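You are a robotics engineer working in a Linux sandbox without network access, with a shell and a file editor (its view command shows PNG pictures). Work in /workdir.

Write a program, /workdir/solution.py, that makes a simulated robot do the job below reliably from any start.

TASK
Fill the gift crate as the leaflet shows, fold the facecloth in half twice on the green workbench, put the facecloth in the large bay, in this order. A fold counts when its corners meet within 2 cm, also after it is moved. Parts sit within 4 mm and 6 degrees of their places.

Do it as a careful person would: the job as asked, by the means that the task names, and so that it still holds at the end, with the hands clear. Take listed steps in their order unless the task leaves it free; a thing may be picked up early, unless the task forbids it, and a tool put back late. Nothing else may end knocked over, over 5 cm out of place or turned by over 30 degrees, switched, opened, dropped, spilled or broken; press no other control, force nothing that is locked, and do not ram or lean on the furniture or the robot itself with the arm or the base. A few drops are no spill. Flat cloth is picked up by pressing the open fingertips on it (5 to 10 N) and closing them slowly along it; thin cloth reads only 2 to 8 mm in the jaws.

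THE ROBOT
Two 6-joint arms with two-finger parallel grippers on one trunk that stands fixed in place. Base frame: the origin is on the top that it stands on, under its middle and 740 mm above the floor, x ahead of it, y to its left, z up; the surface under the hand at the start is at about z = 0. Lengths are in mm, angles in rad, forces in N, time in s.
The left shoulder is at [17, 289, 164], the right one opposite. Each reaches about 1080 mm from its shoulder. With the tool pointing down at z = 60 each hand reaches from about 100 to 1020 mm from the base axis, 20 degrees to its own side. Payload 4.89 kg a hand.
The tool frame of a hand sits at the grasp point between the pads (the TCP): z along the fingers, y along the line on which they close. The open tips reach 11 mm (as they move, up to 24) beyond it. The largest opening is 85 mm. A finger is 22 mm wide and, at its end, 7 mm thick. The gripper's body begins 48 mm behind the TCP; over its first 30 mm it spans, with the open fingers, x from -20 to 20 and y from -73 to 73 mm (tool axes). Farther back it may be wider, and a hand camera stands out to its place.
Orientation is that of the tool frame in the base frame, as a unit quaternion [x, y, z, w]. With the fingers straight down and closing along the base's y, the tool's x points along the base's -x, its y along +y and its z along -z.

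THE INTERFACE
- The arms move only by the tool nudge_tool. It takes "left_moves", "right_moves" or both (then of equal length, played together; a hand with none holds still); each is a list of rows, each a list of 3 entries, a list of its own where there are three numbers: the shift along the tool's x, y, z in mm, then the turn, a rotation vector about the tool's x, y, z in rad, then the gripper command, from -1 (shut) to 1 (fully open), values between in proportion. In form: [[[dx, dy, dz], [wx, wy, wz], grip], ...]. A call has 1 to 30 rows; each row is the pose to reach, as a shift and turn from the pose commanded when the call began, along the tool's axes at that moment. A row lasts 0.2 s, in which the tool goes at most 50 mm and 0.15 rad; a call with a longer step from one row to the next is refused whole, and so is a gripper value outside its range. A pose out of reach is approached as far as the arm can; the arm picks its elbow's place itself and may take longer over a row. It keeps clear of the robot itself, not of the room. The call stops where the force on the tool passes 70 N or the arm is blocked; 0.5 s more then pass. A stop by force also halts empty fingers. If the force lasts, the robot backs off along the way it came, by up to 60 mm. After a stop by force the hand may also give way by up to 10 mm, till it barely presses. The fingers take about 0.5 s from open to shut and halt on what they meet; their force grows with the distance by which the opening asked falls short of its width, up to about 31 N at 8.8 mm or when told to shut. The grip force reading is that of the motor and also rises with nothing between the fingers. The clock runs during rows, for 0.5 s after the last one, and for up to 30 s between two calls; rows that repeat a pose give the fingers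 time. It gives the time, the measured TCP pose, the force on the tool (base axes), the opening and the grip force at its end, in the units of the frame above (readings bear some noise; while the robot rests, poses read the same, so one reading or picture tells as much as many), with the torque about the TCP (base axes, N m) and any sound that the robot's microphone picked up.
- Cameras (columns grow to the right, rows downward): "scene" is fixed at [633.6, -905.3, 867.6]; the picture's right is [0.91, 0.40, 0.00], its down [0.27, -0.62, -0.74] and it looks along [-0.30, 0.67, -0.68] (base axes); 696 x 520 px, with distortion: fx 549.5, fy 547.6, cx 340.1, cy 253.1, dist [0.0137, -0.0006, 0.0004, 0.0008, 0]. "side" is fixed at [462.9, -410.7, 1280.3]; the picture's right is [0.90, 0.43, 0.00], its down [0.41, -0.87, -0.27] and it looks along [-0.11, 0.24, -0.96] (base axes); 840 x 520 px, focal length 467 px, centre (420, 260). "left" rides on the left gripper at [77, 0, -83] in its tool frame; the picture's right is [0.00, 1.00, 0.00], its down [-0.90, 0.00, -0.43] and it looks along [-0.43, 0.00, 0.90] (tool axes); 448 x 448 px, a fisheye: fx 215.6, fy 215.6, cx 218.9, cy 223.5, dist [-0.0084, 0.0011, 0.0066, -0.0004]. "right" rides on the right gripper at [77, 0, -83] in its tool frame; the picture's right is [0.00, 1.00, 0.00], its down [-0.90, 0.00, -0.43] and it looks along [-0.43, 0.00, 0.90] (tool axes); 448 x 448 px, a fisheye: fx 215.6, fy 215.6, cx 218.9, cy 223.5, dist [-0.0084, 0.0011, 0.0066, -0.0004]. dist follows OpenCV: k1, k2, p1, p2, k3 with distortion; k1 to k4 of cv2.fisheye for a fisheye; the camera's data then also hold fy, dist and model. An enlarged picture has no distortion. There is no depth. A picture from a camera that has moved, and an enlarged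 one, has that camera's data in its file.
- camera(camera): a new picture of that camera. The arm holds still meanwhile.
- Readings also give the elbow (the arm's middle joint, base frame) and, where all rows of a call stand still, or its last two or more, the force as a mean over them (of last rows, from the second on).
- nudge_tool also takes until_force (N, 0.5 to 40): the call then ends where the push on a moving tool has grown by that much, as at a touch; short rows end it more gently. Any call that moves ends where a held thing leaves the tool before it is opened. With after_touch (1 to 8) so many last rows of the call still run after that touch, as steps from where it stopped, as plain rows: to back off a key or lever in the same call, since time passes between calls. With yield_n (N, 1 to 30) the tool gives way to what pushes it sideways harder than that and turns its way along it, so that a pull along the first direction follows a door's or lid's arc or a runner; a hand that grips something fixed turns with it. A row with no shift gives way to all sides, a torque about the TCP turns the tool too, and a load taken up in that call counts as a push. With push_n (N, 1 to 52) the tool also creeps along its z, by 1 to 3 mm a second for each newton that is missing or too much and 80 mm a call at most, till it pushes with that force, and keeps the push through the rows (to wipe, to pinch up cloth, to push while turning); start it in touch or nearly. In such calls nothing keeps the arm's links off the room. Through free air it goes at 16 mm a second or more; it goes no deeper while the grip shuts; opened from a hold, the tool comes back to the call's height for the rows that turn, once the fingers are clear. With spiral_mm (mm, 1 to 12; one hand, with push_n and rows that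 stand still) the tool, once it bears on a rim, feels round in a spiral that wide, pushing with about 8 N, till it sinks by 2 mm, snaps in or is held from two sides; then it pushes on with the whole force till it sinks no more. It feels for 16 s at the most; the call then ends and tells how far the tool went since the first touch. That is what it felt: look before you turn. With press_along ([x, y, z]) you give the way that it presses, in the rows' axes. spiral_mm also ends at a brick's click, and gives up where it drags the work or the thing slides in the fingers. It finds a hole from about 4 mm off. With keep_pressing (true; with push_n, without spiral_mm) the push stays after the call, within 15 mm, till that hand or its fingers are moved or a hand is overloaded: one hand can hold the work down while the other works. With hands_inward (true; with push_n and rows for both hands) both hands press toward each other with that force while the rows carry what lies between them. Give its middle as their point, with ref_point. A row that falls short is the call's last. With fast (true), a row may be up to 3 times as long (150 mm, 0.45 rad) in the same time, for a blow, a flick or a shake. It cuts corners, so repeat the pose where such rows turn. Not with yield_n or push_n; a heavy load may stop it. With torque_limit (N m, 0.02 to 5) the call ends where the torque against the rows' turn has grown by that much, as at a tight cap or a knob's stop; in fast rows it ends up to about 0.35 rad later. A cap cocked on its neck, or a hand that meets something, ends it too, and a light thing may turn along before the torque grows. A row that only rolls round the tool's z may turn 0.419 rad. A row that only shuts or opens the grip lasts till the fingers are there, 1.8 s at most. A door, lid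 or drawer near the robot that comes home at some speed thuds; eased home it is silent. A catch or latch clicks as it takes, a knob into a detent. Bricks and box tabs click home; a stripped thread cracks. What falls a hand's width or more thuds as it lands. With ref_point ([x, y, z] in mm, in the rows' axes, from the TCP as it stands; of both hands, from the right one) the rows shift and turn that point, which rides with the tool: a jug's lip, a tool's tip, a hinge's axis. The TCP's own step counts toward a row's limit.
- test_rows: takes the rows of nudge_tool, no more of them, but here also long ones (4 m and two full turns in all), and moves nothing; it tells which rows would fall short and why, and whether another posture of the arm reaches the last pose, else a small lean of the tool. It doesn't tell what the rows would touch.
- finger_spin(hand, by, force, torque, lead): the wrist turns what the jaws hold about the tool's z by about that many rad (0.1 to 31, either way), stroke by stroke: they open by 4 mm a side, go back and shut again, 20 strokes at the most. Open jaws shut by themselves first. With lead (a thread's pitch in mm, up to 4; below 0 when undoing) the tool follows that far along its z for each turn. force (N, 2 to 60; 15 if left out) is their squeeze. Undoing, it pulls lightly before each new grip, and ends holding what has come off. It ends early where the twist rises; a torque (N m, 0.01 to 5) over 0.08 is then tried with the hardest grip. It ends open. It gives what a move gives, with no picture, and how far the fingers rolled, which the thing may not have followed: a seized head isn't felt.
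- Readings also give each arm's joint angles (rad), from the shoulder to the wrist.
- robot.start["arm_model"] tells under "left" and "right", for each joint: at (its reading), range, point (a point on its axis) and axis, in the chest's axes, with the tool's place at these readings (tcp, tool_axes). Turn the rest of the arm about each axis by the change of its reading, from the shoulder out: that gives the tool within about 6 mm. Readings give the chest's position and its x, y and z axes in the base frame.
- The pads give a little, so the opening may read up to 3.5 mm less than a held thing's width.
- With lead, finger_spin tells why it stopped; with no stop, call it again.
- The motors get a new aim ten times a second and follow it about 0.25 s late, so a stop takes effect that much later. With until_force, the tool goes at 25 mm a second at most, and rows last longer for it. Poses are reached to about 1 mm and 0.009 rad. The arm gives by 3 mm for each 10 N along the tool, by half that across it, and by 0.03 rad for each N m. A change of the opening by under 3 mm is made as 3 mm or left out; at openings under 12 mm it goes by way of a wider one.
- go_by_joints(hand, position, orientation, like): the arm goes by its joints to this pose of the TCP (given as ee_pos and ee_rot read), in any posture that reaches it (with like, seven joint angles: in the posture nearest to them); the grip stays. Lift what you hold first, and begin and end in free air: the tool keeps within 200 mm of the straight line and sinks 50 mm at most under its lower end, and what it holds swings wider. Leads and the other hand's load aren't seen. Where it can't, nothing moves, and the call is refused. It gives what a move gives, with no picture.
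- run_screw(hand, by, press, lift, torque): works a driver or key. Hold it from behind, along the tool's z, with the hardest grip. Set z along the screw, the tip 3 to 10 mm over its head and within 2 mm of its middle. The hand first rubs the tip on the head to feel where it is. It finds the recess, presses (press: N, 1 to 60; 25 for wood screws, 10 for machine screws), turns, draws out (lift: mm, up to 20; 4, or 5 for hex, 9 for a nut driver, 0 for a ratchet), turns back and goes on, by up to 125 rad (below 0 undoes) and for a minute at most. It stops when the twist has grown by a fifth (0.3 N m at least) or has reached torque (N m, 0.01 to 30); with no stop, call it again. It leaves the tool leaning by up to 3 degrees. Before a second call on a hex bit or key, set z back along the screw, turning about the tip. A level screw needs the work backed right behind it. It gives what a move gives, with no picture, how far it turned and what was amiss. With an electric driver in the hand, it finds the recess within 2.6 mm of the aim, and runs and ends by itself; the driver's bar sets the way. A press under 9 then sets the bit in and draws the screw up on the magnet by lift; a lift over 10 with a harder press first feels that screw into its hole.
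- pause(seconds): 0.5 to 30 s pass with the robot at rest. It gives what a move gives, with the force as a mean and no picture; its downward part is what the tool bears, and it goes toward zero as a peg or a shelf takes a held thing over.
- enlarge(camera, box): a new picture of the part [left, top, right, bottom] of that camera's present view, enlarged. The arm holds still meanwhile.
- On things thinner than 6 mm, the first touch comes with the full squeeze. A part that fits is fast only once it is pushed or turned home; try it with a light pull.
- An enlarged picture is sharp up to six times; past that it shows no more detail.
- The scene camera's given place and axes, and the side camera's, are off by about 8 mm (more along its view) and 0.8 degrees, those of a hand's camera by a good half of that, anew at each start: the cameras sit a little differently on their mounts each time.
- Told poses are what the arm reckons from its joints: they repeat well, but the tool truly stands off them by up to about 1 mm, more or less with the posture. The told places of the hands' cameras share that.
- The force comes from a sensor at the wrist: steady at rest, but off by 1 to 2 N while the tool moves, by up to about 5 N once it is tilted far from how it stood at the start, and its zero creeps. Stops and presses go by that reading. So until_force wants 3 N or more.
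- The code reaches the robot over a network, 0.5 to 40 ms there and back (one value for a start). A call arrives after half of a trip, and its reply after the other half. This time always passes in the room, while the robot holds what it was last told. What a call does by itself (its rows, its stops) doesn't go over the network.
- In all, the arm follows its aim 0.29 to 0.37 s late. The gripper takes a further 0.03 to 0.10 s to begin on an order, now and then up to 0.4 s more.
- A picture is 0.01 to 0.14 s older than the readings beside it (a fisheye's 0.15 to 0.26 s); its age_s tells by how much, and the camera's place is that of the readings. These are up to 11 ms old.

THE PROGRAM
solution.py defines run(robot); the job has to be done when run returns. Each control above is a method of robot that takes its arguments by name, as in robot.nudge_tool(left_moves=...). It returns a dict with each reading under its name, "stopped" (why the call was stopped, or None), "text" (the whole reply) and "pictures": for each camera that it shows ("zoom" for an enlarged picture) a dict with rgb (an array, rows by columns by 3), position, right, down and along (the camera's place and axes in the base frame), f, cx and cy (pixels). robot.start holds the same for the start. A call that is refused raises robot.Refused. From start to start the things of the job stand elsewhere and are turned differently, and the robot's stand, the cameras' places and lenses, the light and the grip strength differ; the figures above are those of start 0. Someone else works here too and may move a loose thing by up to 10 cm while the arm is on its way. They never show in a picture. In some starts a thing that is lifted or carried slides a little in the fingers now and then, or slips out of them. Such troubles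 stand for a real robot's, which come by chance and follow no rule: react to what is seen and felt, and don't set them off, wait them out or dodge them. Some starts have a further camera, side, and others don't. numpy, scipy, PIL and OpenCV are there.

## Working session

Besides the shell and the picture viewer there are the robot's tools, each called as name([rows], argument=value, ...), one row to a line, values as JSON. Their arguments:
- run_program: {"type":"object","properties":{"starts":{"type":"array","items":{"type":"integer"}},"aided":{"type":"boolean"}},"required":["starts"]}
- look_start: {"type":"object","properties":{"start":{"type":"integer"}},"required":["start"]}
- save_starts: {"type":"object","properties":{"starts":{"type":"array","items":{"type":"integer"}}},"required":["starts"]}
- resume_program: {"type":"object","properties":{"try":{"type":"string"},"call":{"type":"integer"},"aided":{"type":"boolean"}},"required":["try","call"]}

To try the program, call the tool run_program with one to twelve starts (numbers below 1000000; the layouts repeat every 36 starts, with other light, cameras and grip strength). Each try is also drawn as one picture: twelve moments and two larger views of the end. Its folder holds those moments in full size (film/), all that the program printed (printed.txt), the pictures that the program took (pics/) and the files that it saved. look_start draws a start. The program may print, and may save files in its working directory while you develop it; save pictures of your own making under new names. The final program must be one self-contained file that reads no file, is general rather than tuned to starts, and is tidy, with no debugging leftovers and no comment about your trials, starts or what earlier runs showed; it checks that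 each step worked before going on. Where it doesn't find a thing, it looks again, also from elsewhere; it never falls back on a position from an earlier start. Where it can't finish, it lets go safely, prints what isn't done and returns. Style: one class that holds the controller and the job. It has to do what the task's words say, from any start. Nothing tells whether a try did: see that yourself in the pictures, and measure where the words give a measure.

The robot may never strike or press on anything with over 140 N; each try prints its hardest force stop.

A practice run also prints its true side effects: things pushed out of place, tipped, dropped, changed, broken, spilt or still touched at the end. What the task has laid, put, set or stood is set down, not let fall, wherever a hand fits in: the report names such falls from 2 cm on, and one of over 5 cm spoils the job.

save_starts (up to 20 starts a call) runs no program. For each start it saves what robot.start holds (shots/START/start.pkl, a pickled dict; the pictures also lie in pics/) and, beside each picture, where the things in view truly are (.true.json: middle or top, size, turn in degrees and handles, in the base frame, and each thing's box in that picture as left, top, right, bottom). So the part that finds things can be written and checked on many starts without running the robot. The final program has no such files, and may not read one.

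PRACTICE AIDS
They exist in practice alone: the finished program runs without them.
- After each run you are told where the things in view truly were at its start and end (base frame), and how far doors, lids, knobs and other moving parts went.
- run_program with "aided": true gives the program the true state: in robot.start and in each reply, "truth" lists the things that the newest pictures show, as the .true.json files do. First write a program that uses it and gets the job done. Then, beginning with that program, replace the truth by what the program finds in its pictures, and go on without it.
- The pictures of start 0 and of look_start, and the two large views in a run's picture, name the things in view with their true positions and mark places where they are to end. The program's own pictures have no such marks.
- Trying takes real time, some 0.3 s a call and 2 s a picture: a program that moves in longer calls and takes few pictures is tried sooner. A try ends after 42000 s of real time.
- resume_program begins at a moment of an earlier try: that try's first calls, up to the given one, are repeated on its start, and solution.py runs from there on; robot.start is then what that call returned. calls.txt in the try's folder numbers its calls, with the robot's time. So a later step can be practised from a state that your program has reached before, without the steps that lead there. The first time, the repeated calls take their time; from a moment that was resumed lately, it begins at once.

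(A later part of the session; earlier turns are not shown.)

run_program(starts=[0,1,2,3,8,9,12,15], aided=true)

```text
start 0: the program ran to its end; ended at 97 s after 46 calls; force stops 0; side effects: none; picture: runs/035_start0/film.png
truly, at the start (base frame, mm): pine gift crate middle [515.0, -50.0, 20.0], turned 90.0 degrees; long divider middle [558.0, -242.0, 26.0], turned -179.0 degrees; short divider middle [599.0, -290.0, 26.0], turned 90.0 degrees; short divider middle [533.0, -290.0, 26.0], turned 90.0 degrees; short divider middle [467.0, -290.0, 26.0], turned 90.0 degrees; short divider middle [401.0, -290.0, 26.0], turned 90.0 degrees; pink serum bottle middle [607.0, -397.0, 50.0], turned -24.0 degrees; teal toner flask middle [308.0, -471.0, 48.0], turned 42.0 degrees; orange sun lotion bottle middle [299.0, -379.0, 43.0], turned -149.0 degrees; purple night cream jar middle [397.0, -500.0, 21.0], turned -3.0 degrees; blue cleanser bottle middle [550.0, -360.0, 47.0], turned 180.0 degrees; facecloth middle [432.0, 234.0, 25.0], its own corners [[378.0, 186.0, 3.0], [482.0, 209.0, 3.0], [506.0, 363.0, 3.0], [335.0, 197.0, 4.0]], 29% lying open; green workbench top [300.0, 30.0, 0.0], turned 90.0 degrees; large bay top [542.0, -50.0, 5.0], turned 90.0 degrees; board of gift parts middle [500.0, -330.0, 8.0], turned 90.0 degrees; gift set leaflet middle [212.0, -105.0, 133.0], turned 80.0 degrees
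truly, at the end (base frame, mm): pine gift crate middle [515.0, -50.0, 20.0], turned 90.0 degrees; long divider middle [558.0, -242.0, 26.0], turned -179.0 degrees; short divider middle [599.0, -290.0, 26.0], turned 90.0 degrees; short divider middle [533.0, -290.0, 26.0], turned 90.0 degrees; short divider middle [467.0, -290.0, 26.0], turned 90.0 degrees; short divider middle [401.0, -290.0, 26.0], turned 90.0 degrees; pink serum bottle middle [607.0, -397.0, 50.0], turned -24.0 degrees; teal toner flask middle [308.0, -471.0, 48.0], turned 42.0 degrees; orange sun lotion bottle middle [299.0, -379.0, 43.0], turned -149.0 degrees; purple night cream jar middle [397.0, -500.0, 21.0], turned -3.0 degrees; blue cleanser bottle middle [550.0, -360.0, 47.0], turned 180.0 degrees; facecloth middle [420.0, 244.0, 17.0], its own corners [[379.0, 184.0, 3.0], [482.0, 208.0, 7.0], [497.0, 379.0, 3.0], [340.0, 174.0, 3.0]], 34% lying open; green workbench top [300.0, 30.0, 0.0], turned 90.0 degrees; large bay top [542.0, -50.0, 5.0], turned 90.0 degrees; gift set leaflet middle [212.0, -105.0, 133.0], turned 80.0 degrees; board of gift parts middle [500.0, -330.0, 8.0], turned 90.0 degrees

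start 1: the program ran to its end; ended at 386 s after 164 calls; force stops 0; side effects: none; picture: runs/035_start1/film.png
truly, at the start (base frame, mm): pine gift crate middle [558.0, 6.0, 20.0], turned 95.0 degrees; long divider middle [550.0, -183.0, 26.0], turned 180.0 degrees; short divider middle [649.0, -240.0, 26.0], turned 90.0 degrees; short divider middle [583.0, -240.0, 26.0], turned 90.0 degrees; short divider middle [517.0, -240.0, 26.0], turned 90.0 degrees; short divider middle [451.0, -240.0, 26.0], turned 90.0 degrees; pink serum bottle middle [649.0, -472.0, 42.0], turned 16.0 degrees; teal toner flask middle [743.0, -223.0, 48.0], turned -59.0 degrees; orange sun lotion bottle middle [569.0, -469.0, 20.0], turned 175.0 degrees; purple night cream jar middle [413.0, -454.0, 28.0], turned -86.0 degrees; blue cleanser bottle middle [600.0, -310.0, 47.0], turned -180.0 degrees; facecloth middle [524.0, 361.0, 23.0], its own corners [[501.0, 292.0, 3.0], [581.0, 358.0, 3.0], [535.0, 511.0, 3.0], [458.0, 282.0, 3.0]], 30% lying open; green workbench top [350.0, 80.0, 0.0], turned 90.0 degrees; large bay top [585.0, 8.0, 5.0], turned 95.0 degrees; board of gift parts middle [550.0, -280.0, 8.0], turned 90.0 degrees; gift set leaflet middle [236.0, -42.0, 133.0], turned 76.0 degrees
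truly, at the end (base frame, mm): pine gift crate middle [558.0, 6.0, 20.0], turned 95.0 degrees; long divider middle [550.0, -183.0, 26.0], turned 180.0 degrees; short divider middle [649.0, -240.0, 26.0], turned 90.0 degrees; short divider middle [583.0, -240.0, 26.0], turned 90.0 degrees; short divider middle [517.0, -240.0, 26.0], turned 90.0 degrees; short divider middle [451.0, -240.0, 26.0], turned 90.0 degrees; pink serum bottle middle [649.0, -472.0, 42.0], turned 16.0 degrees; teal toner flask middle [743.0, -223.0, 48.0], turned -59.0 degrees; orange sun lotion bottle middle [569.0, -469.0, 20.0], turned 175.0 degrees; purple night cream jar middle [413.0, -454.0, 28.0], turned -86.0 degrees; blue cleanser bottle middle [600.0, -310.0, 47.0], turned -180.0 degrees; facecloth middle [583.0, 0.0, 23.0], its own corners [[659.0, -45.0, 20.0], [652.0, -52.0, 8.0], [621.0, -88.0, 9.0], [664.0, -58.0, 12.0]], 24% lying open; green workbench top [350.0, 80.0, 0.0], turned 90.0 degrees; large bay top [585.0, 8.0, 5.0], turned 95.0 degrees; board of gift parts middle [550.0, -280.0, 8.0], turned 90.0 degrees

start 2: the program ran to its end; ended at 365 s after 165 calls; force stops 0; side effects: none; picture: runs/035_start2/film.png
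truly, at the start (base frame, mm): pine gift crate middle [516.0, -31.0, 20.0], turned 78.0 degrees; long divider middle [500.0, -233.0, 26.0], turned 180.0 degrees; short divider middle [599.0, -290.0, 26.0], turned 90.0 degrees; short divider middle [533.0, -290.0, 26.0], turned 90.0 degrees; short divider middle [467.0, -290.0, 26.0], turned 90.0 degrees; short divider middle [401.0, -290.0, 26.0], turned 90.0 degrees; pink serum bottle middle [299.0, -336.0, 19.0], turned 94.0 degrees; teal toner flask middle [572.0, -514.0, 48.0], turned 75.0 degrees; orange sun lotion bottle middle [667.0, -449.0, 43.0], turned 83.0 degrees; purple night cream jar middle [572.0, -428.0, 36.0], turned -107.0 degrees; blue cleanser bottle middle [550.0, -360.0, 47.0], turned -180.0 degrees; facecloth middle [513.0, 338.0, 25.0], its own corners [[485.0, 275.0, 6.0], [567.0, 337.0, 3.0], [532.0, 495.0, 3.0], [461.0, 271.0, 3.0]], 29% lying open; green workbench top [300.0, 30.0, 0.0], turned 90.0 degrees; large bay top [542.0, -37.0, 5.0], turned 78.0 degrees; board of gift parts middle [500.0, -330.0, 8.0], turned 90.0 degrees; gift set leaflet middle [189.0, -76.0, 133.0], turned 82.0 degrees
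truly, at the end (base frame, mm): pine gift crate middle [516.0, -31.0, 20.0], turned 78.0 degrees; long divider middle [500.0, -233.0, 26.0], turned 180.0 degrees; short divider middle [599.0, -290.0, 26.0], turned 90.0 degrees; short divider middle [533.0, -290.0, 26.0], turned 90.0 degrees; short divider middle [467.0, -290.0, 26.0], turned 90.0 degrees; short divider middle [401.0, -290.0, 26.0], turned 90.0 degrees; pink serum bottle middle [299.0, -336.0, 19.0], turned 94.0 degrees; teal toner flask middle [572.0, -514.0, 48.0], turned 75.0 degrees; orange sun lotion bottle middle [667.0, -449.0, 43.0], turned 83.0 degrees; purple night cream jar middle [572.0, -428.0, 36.0], turned -107.0 degrees; blue cleanser bottle middle [550.0, -360.0, 47.0], turned -180.0 degrees; facecloth middle [538.0, -38.0, 21.0], its own corners [[583.0, -116.0, 22.0], [595.0, -125.0, 8.0], [595.0, -103.0, 8.0], [582.0, -116.0, 35.0]], 25% lying open; green workbench top [300.0, 30.0, 0.0], turned 90.0 degrees; large bay top [542.0, -37.0, 5.0], turned 78.0 degrees; board of gift parts middle [500.0, -330.0, 8.0], turned 90.0 degrees; gift set leaflet middle [189.0, -76.0, 133.0], turned 82.0 degrees

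start 3: the program ran to its end; ended at 336 s after 147 calls; force stops 0; side effects: face cloth is still touched; picture: runs/035_start3/film.png
truly, at the start (base frame, mm): pine gift crate middle [559.0, -109.0, 20.0], turned 86.0 degrees; long divider middle [550.0, -283.0, 26.0], turned 180.0 degrees; short divider middle [649.0, -340.0, 26.0], turned 90.0 degrees; short divider middle [583.0, -340.0, 26.0], turned 90.0 degrees; short divider middle [517.0, -340.0, 26.0], turned 90.0 degrees; short divider middle [451.0, -340.0, 26.0], turned 90.0 degrees; pink serum bottle middle [384.0, -299.0, 42.0], turned -180.0 degrees; teal toner flask middle [415.0, -533.0, 48.0], turned 8.0 degrees; orange sun lotion bottle middle [718.0, -316.0, 43.0], turned 166.0 degrees; purple night cream jar middle [629.0, -552.0, 28.0], turned -175.0 degrees; blue cleanser bottle middle [600.0, -410.0, 47.0], turned -180.0 degrees; facecloth middle [523.0, 285.0, 25.0], its own corners [[519.0, 210.0, 3.0], [574.0, 295.0, 3.0], [490.0, 437.0, 3.0], [495.0, 206.0, 3.0]], 29% lying open; green workbench top [350.0, -20.0, 0.0], turned 90.0 degrees; large bay top [586.0, -111.0, 5.0], turned 86.0 degrees; board of gift parts middle [550.0, -380.0, 8.0], turned 90.0 degrees; gift set leaflet middle [222.0, -118.0, 133.0], turned 82.0 degrees
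truly, at the end (base frame, mm): pine gift crate middle [559.0, -109.0, 20.0], turned 86.0 degrees; long divider middle [550.0, -283.0, 26.0], turned 180.0 degrees; short divider middle [649.0, -340.0, 26.0], turned 90.0 degrees; short divider middle [583.0, -340.0, 26.0], turned 90.0 degrees; short divider middle [517.0, -340.0, 26.0], turned 90.0 degrees; short divider middle [451.0, -340.0, 26.0], turned 90.0 degrees; pink serum bottle middle [384.0, -299.0, 42.0], turned -180.0 degrees; teal toner flask middle [415.0, -533.0, 48.0], turned 8.0 degrees; orange sun lotion bottle middle [718.0, -316.0, 43.0], turned 166.0 degrees; purple night cream jar middle [629.0, -552.0, 28.0], turned -175.0 degrees; blue cleanser bottle middle [600.0, -410.0, 47.0], turned -180.0 degrees; facecloth middle [387.0, 237.0, 17.0], its own corners [[317.0, 205.0, 16.0], [290.0, 205.0, 4.0], [293.0, 228.0, 9.0], [346.0, 233.0, 21.0]], 24% lying open; green workbench top [350.0, -20.0, 0.0], turned 90.0 degrees; large bay top [586.0, -111.0, 5.0], turned 86.0 degrees; gift set leaflet middle [222.0, -118.0, 133.0], turned 82.0 degrees

start 8: the program ran to its end; ended at 382 s after 163 calls; force stops 0; side effects: none; picture: runs/035_start8/film.png
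truly, at the start (base frame, mm): pine gift crate middle [563.0, -36.0, 20.0], turned 83.0 degrees; long divider middle [550.0, -233.0, 26.0], turned 180.0 degrees; short divider middle [649.0, -290.0, 26.0], turned 90.0 degrees; short divider middle [583.0, -290.0, 26.0], turned 90.0 degrees; short divider middle [517.0, -290.0, 26.0], turned 90.0 degrees; short divider middle [451.0, -290.0, 26.0], turned 90.0 degrees; pink serum bottle middle [583.0, -492.0, 42.0], turned -23.0 degrees; teal toner flask middle [331.0, -470.0, 48.0], turned 88.0 degrees; orange sun lotion bottle middle [682.0, -504.0, 43.0], turned -155.0 degrees; purple night cream jar middle [719.0, -374.0, 28.0], turned -167.0 degrees; blue cleanser bottle middle [600.0, -360.0, 47.0], turned -180.0 degrees; facecloth middle [465.0, 332.0, 26.0], its own corners [[434.0, 271.0, 3.0], [517.0, 334.0, 3.0], [495.0, 487.0, 3.0], [417.0, 268.0, 3.0]], 30% lying open; green workbench top [350.0, 30.0, 0.0], turned 90.0 degrees; large bay top [590.0, -39.0, 5.0], turned 83.0 degrees; board of gift parts middle [550.0, -330.0, 8.0], turned 90.0 degrees; gift set leaflet middle [212.0, -115.0, 133.0], turned 86.0 degrees
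truly, at the end (base frame, mm): pine gift crate middle [563.0, -36.0, 20.0], turned 83.0 degrees; long divider middle [550.0, -233.0, 26.0], turned 180.0 degrees; short divider middle [649.0, -290.0, 26.0], turned 90.0 degrees; short divider middle [583.0, -290.0, 26.0], turned 90.0 degrees; short divider middle [517.0, -290.0, 26.0], turned 90.0 degrees; short divider middle [451.0, -290.0, 26.0], turned 90.0 degrees; pink serum bottle middle [583.0, -492.0, 42.0], turned -23.0 degrees; teal toner flask middle [331.0, -470.0, 48.0], turned 88.0 degrees; orange sun lotion bottle middle [682.0, -504.0, 43.0], turned -155.0 degrees; purple night cream jar middle [719.0, -374.0, 28.0], turned -167.0 degrees; blue cleanser bottle middle [600.0, -360.0, 47.0], turned -180.0 degrees; facecloth middle [584.0, -40.0, 21.0], its own corners [[638.0, -109.0, 37.0], [641.0, -111.0, 8.0], [606.0, -121.0, 12.0], [645.0, -111.0, 30.0]], 24% lying open; green workbench top [350.0, 30.0, 0.0], turned 90.0 degrees; large bay top [590.0, -39.0, 5.0], turned 83.0 degrees; board of gift parts middle [550.0, -330.0, 8.0], turned 90.0 degrees

start 9: the program ran to its end; ended at 329 s after 150 calls; force stops 0; side effects: none; picture: runs/035_start9/film.png
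truly, at the start (base frame, mm): pine gift crate middle [501.0, 2.0, 20.0], turned 93.0 degrees; long divider middle [485.0, -146.0, 13.0], turned 3.0 degrees; short divider middle [601.0, -235.0, 26.0], turned 91.0 degrees; short divider middle [535.0, -235.0, 26.0], turned 91.0 degrees; short divider middle [469.0, -236.0, 26.0], turned 91.0 degrees; short divider middle [403.0, -236.0, 26.0], turned 91.0 degrees; pink serum bottle middle [399.0, -454.0, 42.0], turned -111.0 degrees; teal toner flask middle [269.0, -316.0, 48.0], turned -173.0 degrees; orange sun lotion bottle middle [520.0, -465.0, 43.0], turned 135.0 degrees; purple night cream jar middle [630.0, -435.0, 28.0], turned 115.0 degrees; blue cleanser bottle middle [553.0, -305.0, 47.0], turned -179.0 degrees; facecloth middle [430.0, 373.0, 23.0], its own corners [[376.0, 327.0, 3.0], [478.0, 349.0, 3.0], [503.0, 503.0, 3.0], [316.0, 351.0, 3.0]], 32% lying open; green workbench top [300.0, 80.0, 0.0], turned 90.0 degrees; large bay top [528.0, 4.0, 5.0], turned 93.0 degrees; board of gift parts middle [502.0, -275.0, 8.0], turned 91.0 degrees; gift set leaflet middle [198.0, -50.0, 133.0], turned 93.0 degrees
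truly, at the end (base frame, mm): pine gift crate middle [501.0, 2.0, 20.0], turned 93.0 degrees; long divider middle [485.0, -146.0, 13.0], turned 3.0 degrees; short divider middle [601.0, -235.0, 26.0], turned 91.0 degrees; short divider middle [535.0, -235.0, 26.0], turned 91.0 degrees; short divider middle [469.0, -236.0, 26.0], turned 91.0 degrees; short divider middle [403.0, -236.0, 26.0], turned 91.0 degrees; pink serum bottle middle [399.0, -454.0, 42.0], turned -111.0 degrees; teal toner flask middle [269.0, -316.0, 48.0], turned -173.0 degrees; orange sun lotion bottle middle [520.0, -465.0, 43.0], turned 135.0 degrees; purple night cream jar middle [630.0, -435.0, 28.0], turned 115.0 degrees; blue cleanser bottle middle [553.0, -305.0, 47.0], turned -179.0 degrees; facecloth middle [525.0, -2.0, 24.0], its own corners [[485.0, -86.0, 26.0], [602.0, -71.0, 51.0], [557.0, -43.0, 8.0], [504.0, -53.0, 13.0]], 23% lying open; green workbench top [300.0, 80.0, 0.0], turned 90.0 degrees; large bay top [528.0, 4.0, 5.0], turned 93.0 degrees; board of gift parts middle [502.0, -275.0, 8.0], turned 91.0 degrees

start 12: the program ran to its end; ended at 380 s after 164 calls; force stops 0; side effects: none; picture: runs/035_start12/film.png
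truly, at the start (base frame, mm): pine gift crate middle [494.0, -37.0, 20.0], turned 90.0 degrees; long divider middle [666.0, -150.0, 18.0], turned 87.0 degrees; short divider middle [599.0, -290.0, 26.0], turned 90.0 degrees; short divider middle [533.0, -290.0, 26.0], turned 90.0 degrees; short divider middle [467.0, -290.0, 26.0], turned 90.0 degrees; short divider middle [401.0, -290.0, 26.0], turned 90.0 degrees; pink serum bottle middle [271.0, -334.0, 42.0], turned -158.0 degrees; teal toner flask middle [483.0, -362.0, 56.0], turned -149.0 degrees; orange sun lotion bottle middle [497.0, -503.0, 43.0], turned 52.0 degrees; purple night cream jar middle [222.0, -421.0, 28.0], turned -55.0 degrees; blue cleanser bottle middle [550.0, -360.0, 47.0], turned -180.0 degrees; facecloth middle [453.0, 342.0, 25.0], its own corners [[407.0, 288.0, 3.0], [499.0, 324.0, 3.0], [508.0, 479.0, 3.0], [377.0, 290.0, 3.0]], 28% lying open; green workbench top [300.0, 30.0, 0.0], turned 90.0 degrees; large bay top [521.0, -37.0, 5.0], turned 90.0 degrees; board of gift parts middle [500.0, -330.0, 8.0], turned 90.0 degrees; gift set leaflet middle [197.0, -71.0, 133.0], turned 88.0 degrees
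truly, at the end (base frame, mm): pine gift crate middle [494.0, -37.0, 20.0], turned 90.0 degrees; long divider middle [666.0, -150.0, 18.0], turned 87.0 degrees; short divider middle [599.0, -290.0, 26.0], turned 90.0 degrees; short divider middle [533.0, -290.0, 26.0], turned 90.0 degrees; short divider middle [467.0, -290.0, 26.0], turned 90.0 degrees; short divider middle [401.0, -290.0, 26.0], turned 90.0 degrees; pink serum bottle middle [271.0, -334.0, 42.0], turned -158.0 degrees; teal toner flask middle [483.0, -362.0, 56.0], turned -149.0 degrees; orange sun lotion bottle middle [497.0, -503.0, 43.0], turned 52.0 degrees; purple night cream jar middle [222.0, -421.0, 28.0], turned -55.0 degrees; blue cleanser bottle middle [550.0, -360.0, 47.0], turned -180.0 degrees; facecloth middle [521.0, -43.0, 21.0], its own corners [[592.0, -105.0, 25.0], [584.0, -93.0, 8.0], [547.0, -100.0, 11.0], [600.0, -121.0, 17.0]], 25% lying open; green workbench top [300.0, 30.0, 0.0], turned 90.0 degrees; large bay top [521.0, -37.0, 5.0], turned 90.0 degrees; board of gift parts middle [500.0, -330.0, 8.0], turned 90.0 degrees

start 15: the program ran to its end; ended at 286 s after 106 calls; force stops 0; side effects: none; picture: runs/035_start15/film.png
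truly, at the start (base frame, mm): pine gift crate middle [551.0, 16.0, 20.0], turned 92.0 degrees; long divider middle [550.0, -183.0, 26.0], turned 180.0 degrees; short divider middle [649.0, -240.0, 26.0], turned 90.0 degrees; short divider middle [583.0, -240.0, 26.0], turned 90.0 degrees; short divider middle [517.0, -240.0, 26.0], turned 90.0 degrees; short divider middle [451.0, -240.0, 26.0], turned 90.0 degrees; pink serum bottle middle [557.0, -443.0, 42.0], turned 45.0 degrees; teal toner flask middle [419.0, -471.0, 48.0], turned 79.0 degrees; orange sun lotion bottle middle [315.0, -308.0, 43.0], turned -101.0 degrees; purple night cream jar middle [382.0, -261.0, 28.0], turned -169.0 degrees; blue cleanser bottle middle [600.0, -310.0, 47.0], turned 180.0 degrees; facecloth middle [507.0, 291.0, 24.0], its own corners [[455.0, 239.0, 3.0], [558.0, 268.0, 3.0], [578.0, 422.0, 3.0], [415.0, 248.0, 4.0]], 29% lying open; green workbench top [350.0, 80.0, 0.0], turned 90.0 degrees; large bay top [578.0, 17.0, 5.0], turned 92.0 degrees; board of gift parts middle [550.0, -280.0, 8.0], turned 90.0 degrees; gift set leaflet middle [222.0, -44.0, 133.0], turned 96.0 degrees
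truly, at the end (base frame, mm): pine gift crate middle [551.0, 16.0, 20.0], turned 92.0 degrees; long divider middle [550.0, -183.0, 26.0], turned 180.0 degrees; short divider middle [649.0, -240.0, 26.0], turned 90.0 degrees; short divider middle [583.0, -240.0, 26.0], turned 90.0 degrees; short divider middle [517.0, -240.0, 26.0], turned 90.0 degrees; short divider middle [451.0, -240.0, 26.0], turned 90.0 degrees; pink serum bottle middle [557.0, -443.0, 42.0], turned 45.0 degrees; teal toner flask middle [419.0, -471.0, 48.0], turned 79.0 degrees; orange sun lotion bottle middle [315.0, -308.0, 43.0], turned -101.0 degrees; purple night cream jar middle [382.0, -261.0, 28.0], turned -169.0 degrees; blue cleanser bottle middle [600.0, -310.0, 47.0], turned 180.0 degrees; facecloth middle [472.0, 350.0, 4.0], its own corners [[545.0, 196.0, 10.0], [546.0, 489.0, 10.0], [342.0, 508.0, 3.0], [326.0, 211.0, 3.0]], 85% lying open; green workbench top [350.0, 80.0, 0.0], turned 90.0 degrees; large bay top [578.0, 17.0, 5.0], turned 92.0 degrees; gift set leaflet middle [222.0, -44.0, 133.0], turned 96.0 degrees
```

```bash
cd /workdir; python3 tools/sum.py 035; grep -h SHORT runs/035*/log.txt | cut -c1-400 | head; grep  HEM runs/035*/log.txt | sed 's/runs.035_//; s/.log.txt:HEM//' | awk '{if($1!=p) printf "\n%s",$1; p=$1; $1=""; printf " |%s",$0}'
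```

```text
0: 0.28 !PRINT the arms were stopped: it cannot get there !RuntimeError: no clear way for the left arm t97.3
1: 0.3 0.73 0.75 0.74 0.84 
   strip near(6,-23) far(14,0) [119 298 128 291] | packet (7,-13) (1,-2) (-17,-8) MAX 25 [127 149 127 141] | bay (31,36) (-12,6) (-7,-7) MAX 57 [129 147 127 141] t385.5
2: 0.28 0.69 0.78 0.82 
   strip near(-16,-30) far(11,-25) [120 298 132 290] | packet (-14,-31) (-6,-18) (-7,-6) MAX 34 [127 139 132 140] | bay (0,22) (12,13) (13,13) MAX 22 [143 142 129 142] t364.9
3: 0.28 0.71 0.75 0.75 0.88 
   strip near(5,-23) far(18,-31) [121 294 132 283] !RuntimeError: the arms were stopped: stopped in row 4 (right hand): th t336.2
8: 0.29 0.74 0.77 0.79 0.83 
   strip near(6,-51) far(20,-8) [292 129 300 135] | packet (11,-52) (-10,-8) (-6,-7) MAX 54 [136 134 125 137] | bay (35,10) (-4,0) (3,-2) MAX 40 [142 132 129 137] t382.1
9: 0.3 !PRINT the arms were stopped: it cannot get there 0.4 0.61 0.83 
   strip near(11,-38) far(9,-42) [299 110 300 112] | packet (11,-40) (38,-58) (22,17) MAX 78 [116 155 113 152] | bay (53,10) (72,43) (-45,28) MAX 117 [135 155 115 147] t329.3
12: 0.28 0.73 0.74 0.73 0.84 
   strip near(-2,-47) far(7,-30) [291 129 299 134] | packet (1,-47) (18,1) (6,-7) MAX 52 [135 153 131 143] | bay (37,7) (-16,28) (-8,12) MAX 57 [143 152 132 147] t379.5
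15: 0.29 !PRINT the arms were stopped: it cannot get there 0.39 0.71 0.74 0.74 !RuntimeError: not flat t285.6
SHORT 43 left hand out of reach, approached as far as the arm can: row 1 (row 1: joint 6 at its end (1 is at the shoulder); short by 11.0 mm and 0.07 rad) [471.2, 329.9, 119.0, -0.02, 0.0, 3.17] [367.0, 199.6, 126.1, 0.14, -0.04, 1.3]
SHORT 42 left hand out of reach, approached as far as the arm can: row 2 (row 2: joint 6 at its end (1 is at the shoulder); short by 9.0 mm and 0.052 rad) [527.2, 391.1, 132.7, -0.01, 0.0, 3.29] [433.7, 257.1, 138.1, 0.13, -0.02, 1.39]
SHORT 42 left hand out of reach, approached as far as the arm can: row 4 (row 4: joint 6 at its end (1 is at the shoulder); short by 4.0 mm and 0.017 rad) [429.1, 462.1, 171.3, -0.0, 0.11, 3.51] [330.0, 327.5, 172.9, 0.13, -0.06, 1.1]

start0 | 185.73 [-0.82, -0.79] 10.69
start1 | 88.94 [-0.5, -1.09] 12.08 | 297.29 [-0.15, -0.15] 7.2 | 300.17 [-0.21, -0.2] 5.08 | 296.02 [-0.08, -0.12] 4.43 | 296.95 [-0.13, -0.2] 5.42
start12 | 188.17 [-0.79, -0.88] 20.29 | 295.89 [-0.23, -0.16] 4.41 | 298.63 [-0.18, -0.21] 4.7 | 296.42 [-0.12, -0.14] 4.93 | 294.71 [-0.16, -0.24] 4.94
start15 | 189.39 [-0.93, -0.91] 12.02 | 242.07 [-2.15, -0.34] 27.6 | 293.08 [-0.18, -0.14] 11.32 | 298.59 [-0.23, -0.26] 4.63 | 297.07 [-0.15, -0.1] 4.96
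start2 | 199.06 [-1.0, -1.0] 24.7 | 290.19 [-0.18, -0.73] 7.94 | 294.04 [-0.12, -0.2] 3.55 | 296.22 [-0.13, -0.11] 4.23
start3 | 81.59 [-1.03, -1.18] 17.48 | 294.56 [-0.19, -0.15] 7.83 | 299.71 [-0.27, -0.23] 3.23 | 297.58 [-0.14, -0.16] 4.15 | 296.87 [-0.16, -0.24] 4.6
start8 | 195.06 [-1.03, -0.85] 24.29 | 295.48 [-0.18, -0.1] 7.86 | 300.28 [-0.27, -0.32] 3.97 | 297.59 [-0.09, -0.22] 6.86 | 295.51 [-0.25, -0.22] 4.13
start9 | 194.93 [-2.11, -0.26] 19.13 | 225.44 [-1.2, -0.14] 12.21 | 216.75 [-0.15, -0.41] 7.53 | 297.75 [-0.14, -0.29] 4.66
```

```bash
cd /workdir; awk '/STAGE fold1/{f=1} /STAGE packet/{f=0} f' runs/035_start12/log.txt | grep -v "^  lead\|STOP" | cut -c1-230 | head -24; cd tools; python3 sn.py 7 220 035_start12:4:11 035_start8:4:11 035_start2:3:10 035_start1:4:11
```

```text
STAGE fold1 [[346.4, 501.4, 0.0], [272.65, 216.07, 0.0]]
REPORT ends [[346.4, 501.4, 0.0], [272.65, 216.07, 0.0]] [[347.15, 500.65, 0.0], [275.28, 215.69, 0.0]]
CLOTH report v21 call 99 t 261.2 [[489,156,12],[540,442,10],[347,502,3],[274,215,3]] 0.87 21.0
 shut [386.6, 466.0, 27.3, 0.0, -0.0, -1.82] 4.0 [-1.2, -0.4, 6.4] [326.3, 227.7, 28.1, 0.0, -0.0, 1.32] 4.0 [0.8, -1.1, 7.2]
CLOTH snap lead v21 call 105 t 273.5 [[449,165,12],[492,452,10],[386,490,58],[305,207,58]] 0.59 103.0
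CLOTH snap lead v21 call 107 t 277.2 [[538,134,53],[292,298,50],[287,296,260],[529,129,256]] 0.07 305.0
CLOTH snap lead v21 call 109 t 281.9 [[551,149,3],[306,317,3],[369,415,63],[614,252,59]] 0.53 108.0
REPORT hem [[296.2, 312.35, 0.0], [543.8, 142.96, 0.0]] [[306.82, 316.35, 0.0], [550.3, 150.46, 0.0]]
CLOTH report v23 call 111 t 281.9 [[551,149,3],[306,317,3],[369,416,63],[614,252,59]] 0.53 108.0
CLOTH snap lead v23 call 113 t 285.4 [[552,150,3],[306,317,3],[328,357,6],[566,196,8]] 0.48 32.0
  jaws 114 [346.2, 338.9, 30.2, 0.0, 0.0, -0.6] [0.3, 0.2, 0.5] 52.4 [540.7, 208.4, 30.0, -0.08, -0.13, 2.54] [0.3, 1.0, 1.9] 52.8
CLOTH snap jaws v23 call 115 t 289.3 [[544,138,3],[308,316,4],[337,354,9],[551,170,9]] 0.47 31.0
STAGE strip
CLOTH see v24 call 120 t 301.7 [[543,138,3],[308,316,4],[337,354,9],[554,168,9]] 0.47 35.0
RECT [[308.0, 323.0], [538.0, 143.0], [617.0, 244.0], [385.0, 433.0]] [291.37, 129.01, 299.57, 134.37] 0.95 0.45
REPORT ends [[537.57, 143.14, 0.0], [617.49, 244.4, 0.0]] [[541.57, 138.76, 0.0], [616.86, 242.4, 0.0]]
CLOTH report v26 call 124 t 312.5 [[543,138,3],[308,316,4],[337,354,9],[554,168,9]] 0.47 35.0
  jaws 128 [585.2, 245.8, 27.1, 0.04, 0.28, -2.25] [1.2, -1.5, 12.8] 8.4 [531.1, 171.0, 27.4, 0.28, 0.1, 0.91] [1.9, -2.6, 11.3] 6.0
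CLOTH snap jaws v26 call 129 t 327.0 [[519,164,2],[308,316,4],[337,354,9],[540,186,10]] 0.43 36.0
CLOTH snap lead v26 call 131 t 329.3 [[544,207,50],[308,316,4],[337,354,9],[483,227,91]] 0.35 108.0
CLOTH snap lead v26 call 133 t 332.3 [[420,296,37],[308,317,4],[337,354,9],[365,324,65]] 0.23 80.0
CLOTH snap lead v26 call 135 t 333.9 [[405,306,37],[306,318,4],[334,356,8],[351,334,31]] 0.22 51.0
CLOTH snap open v26 call 137 t 335.8 [[419,305,33],[311,311,4],[337,351,9],[355,333,48]] 0.23 51.0
```

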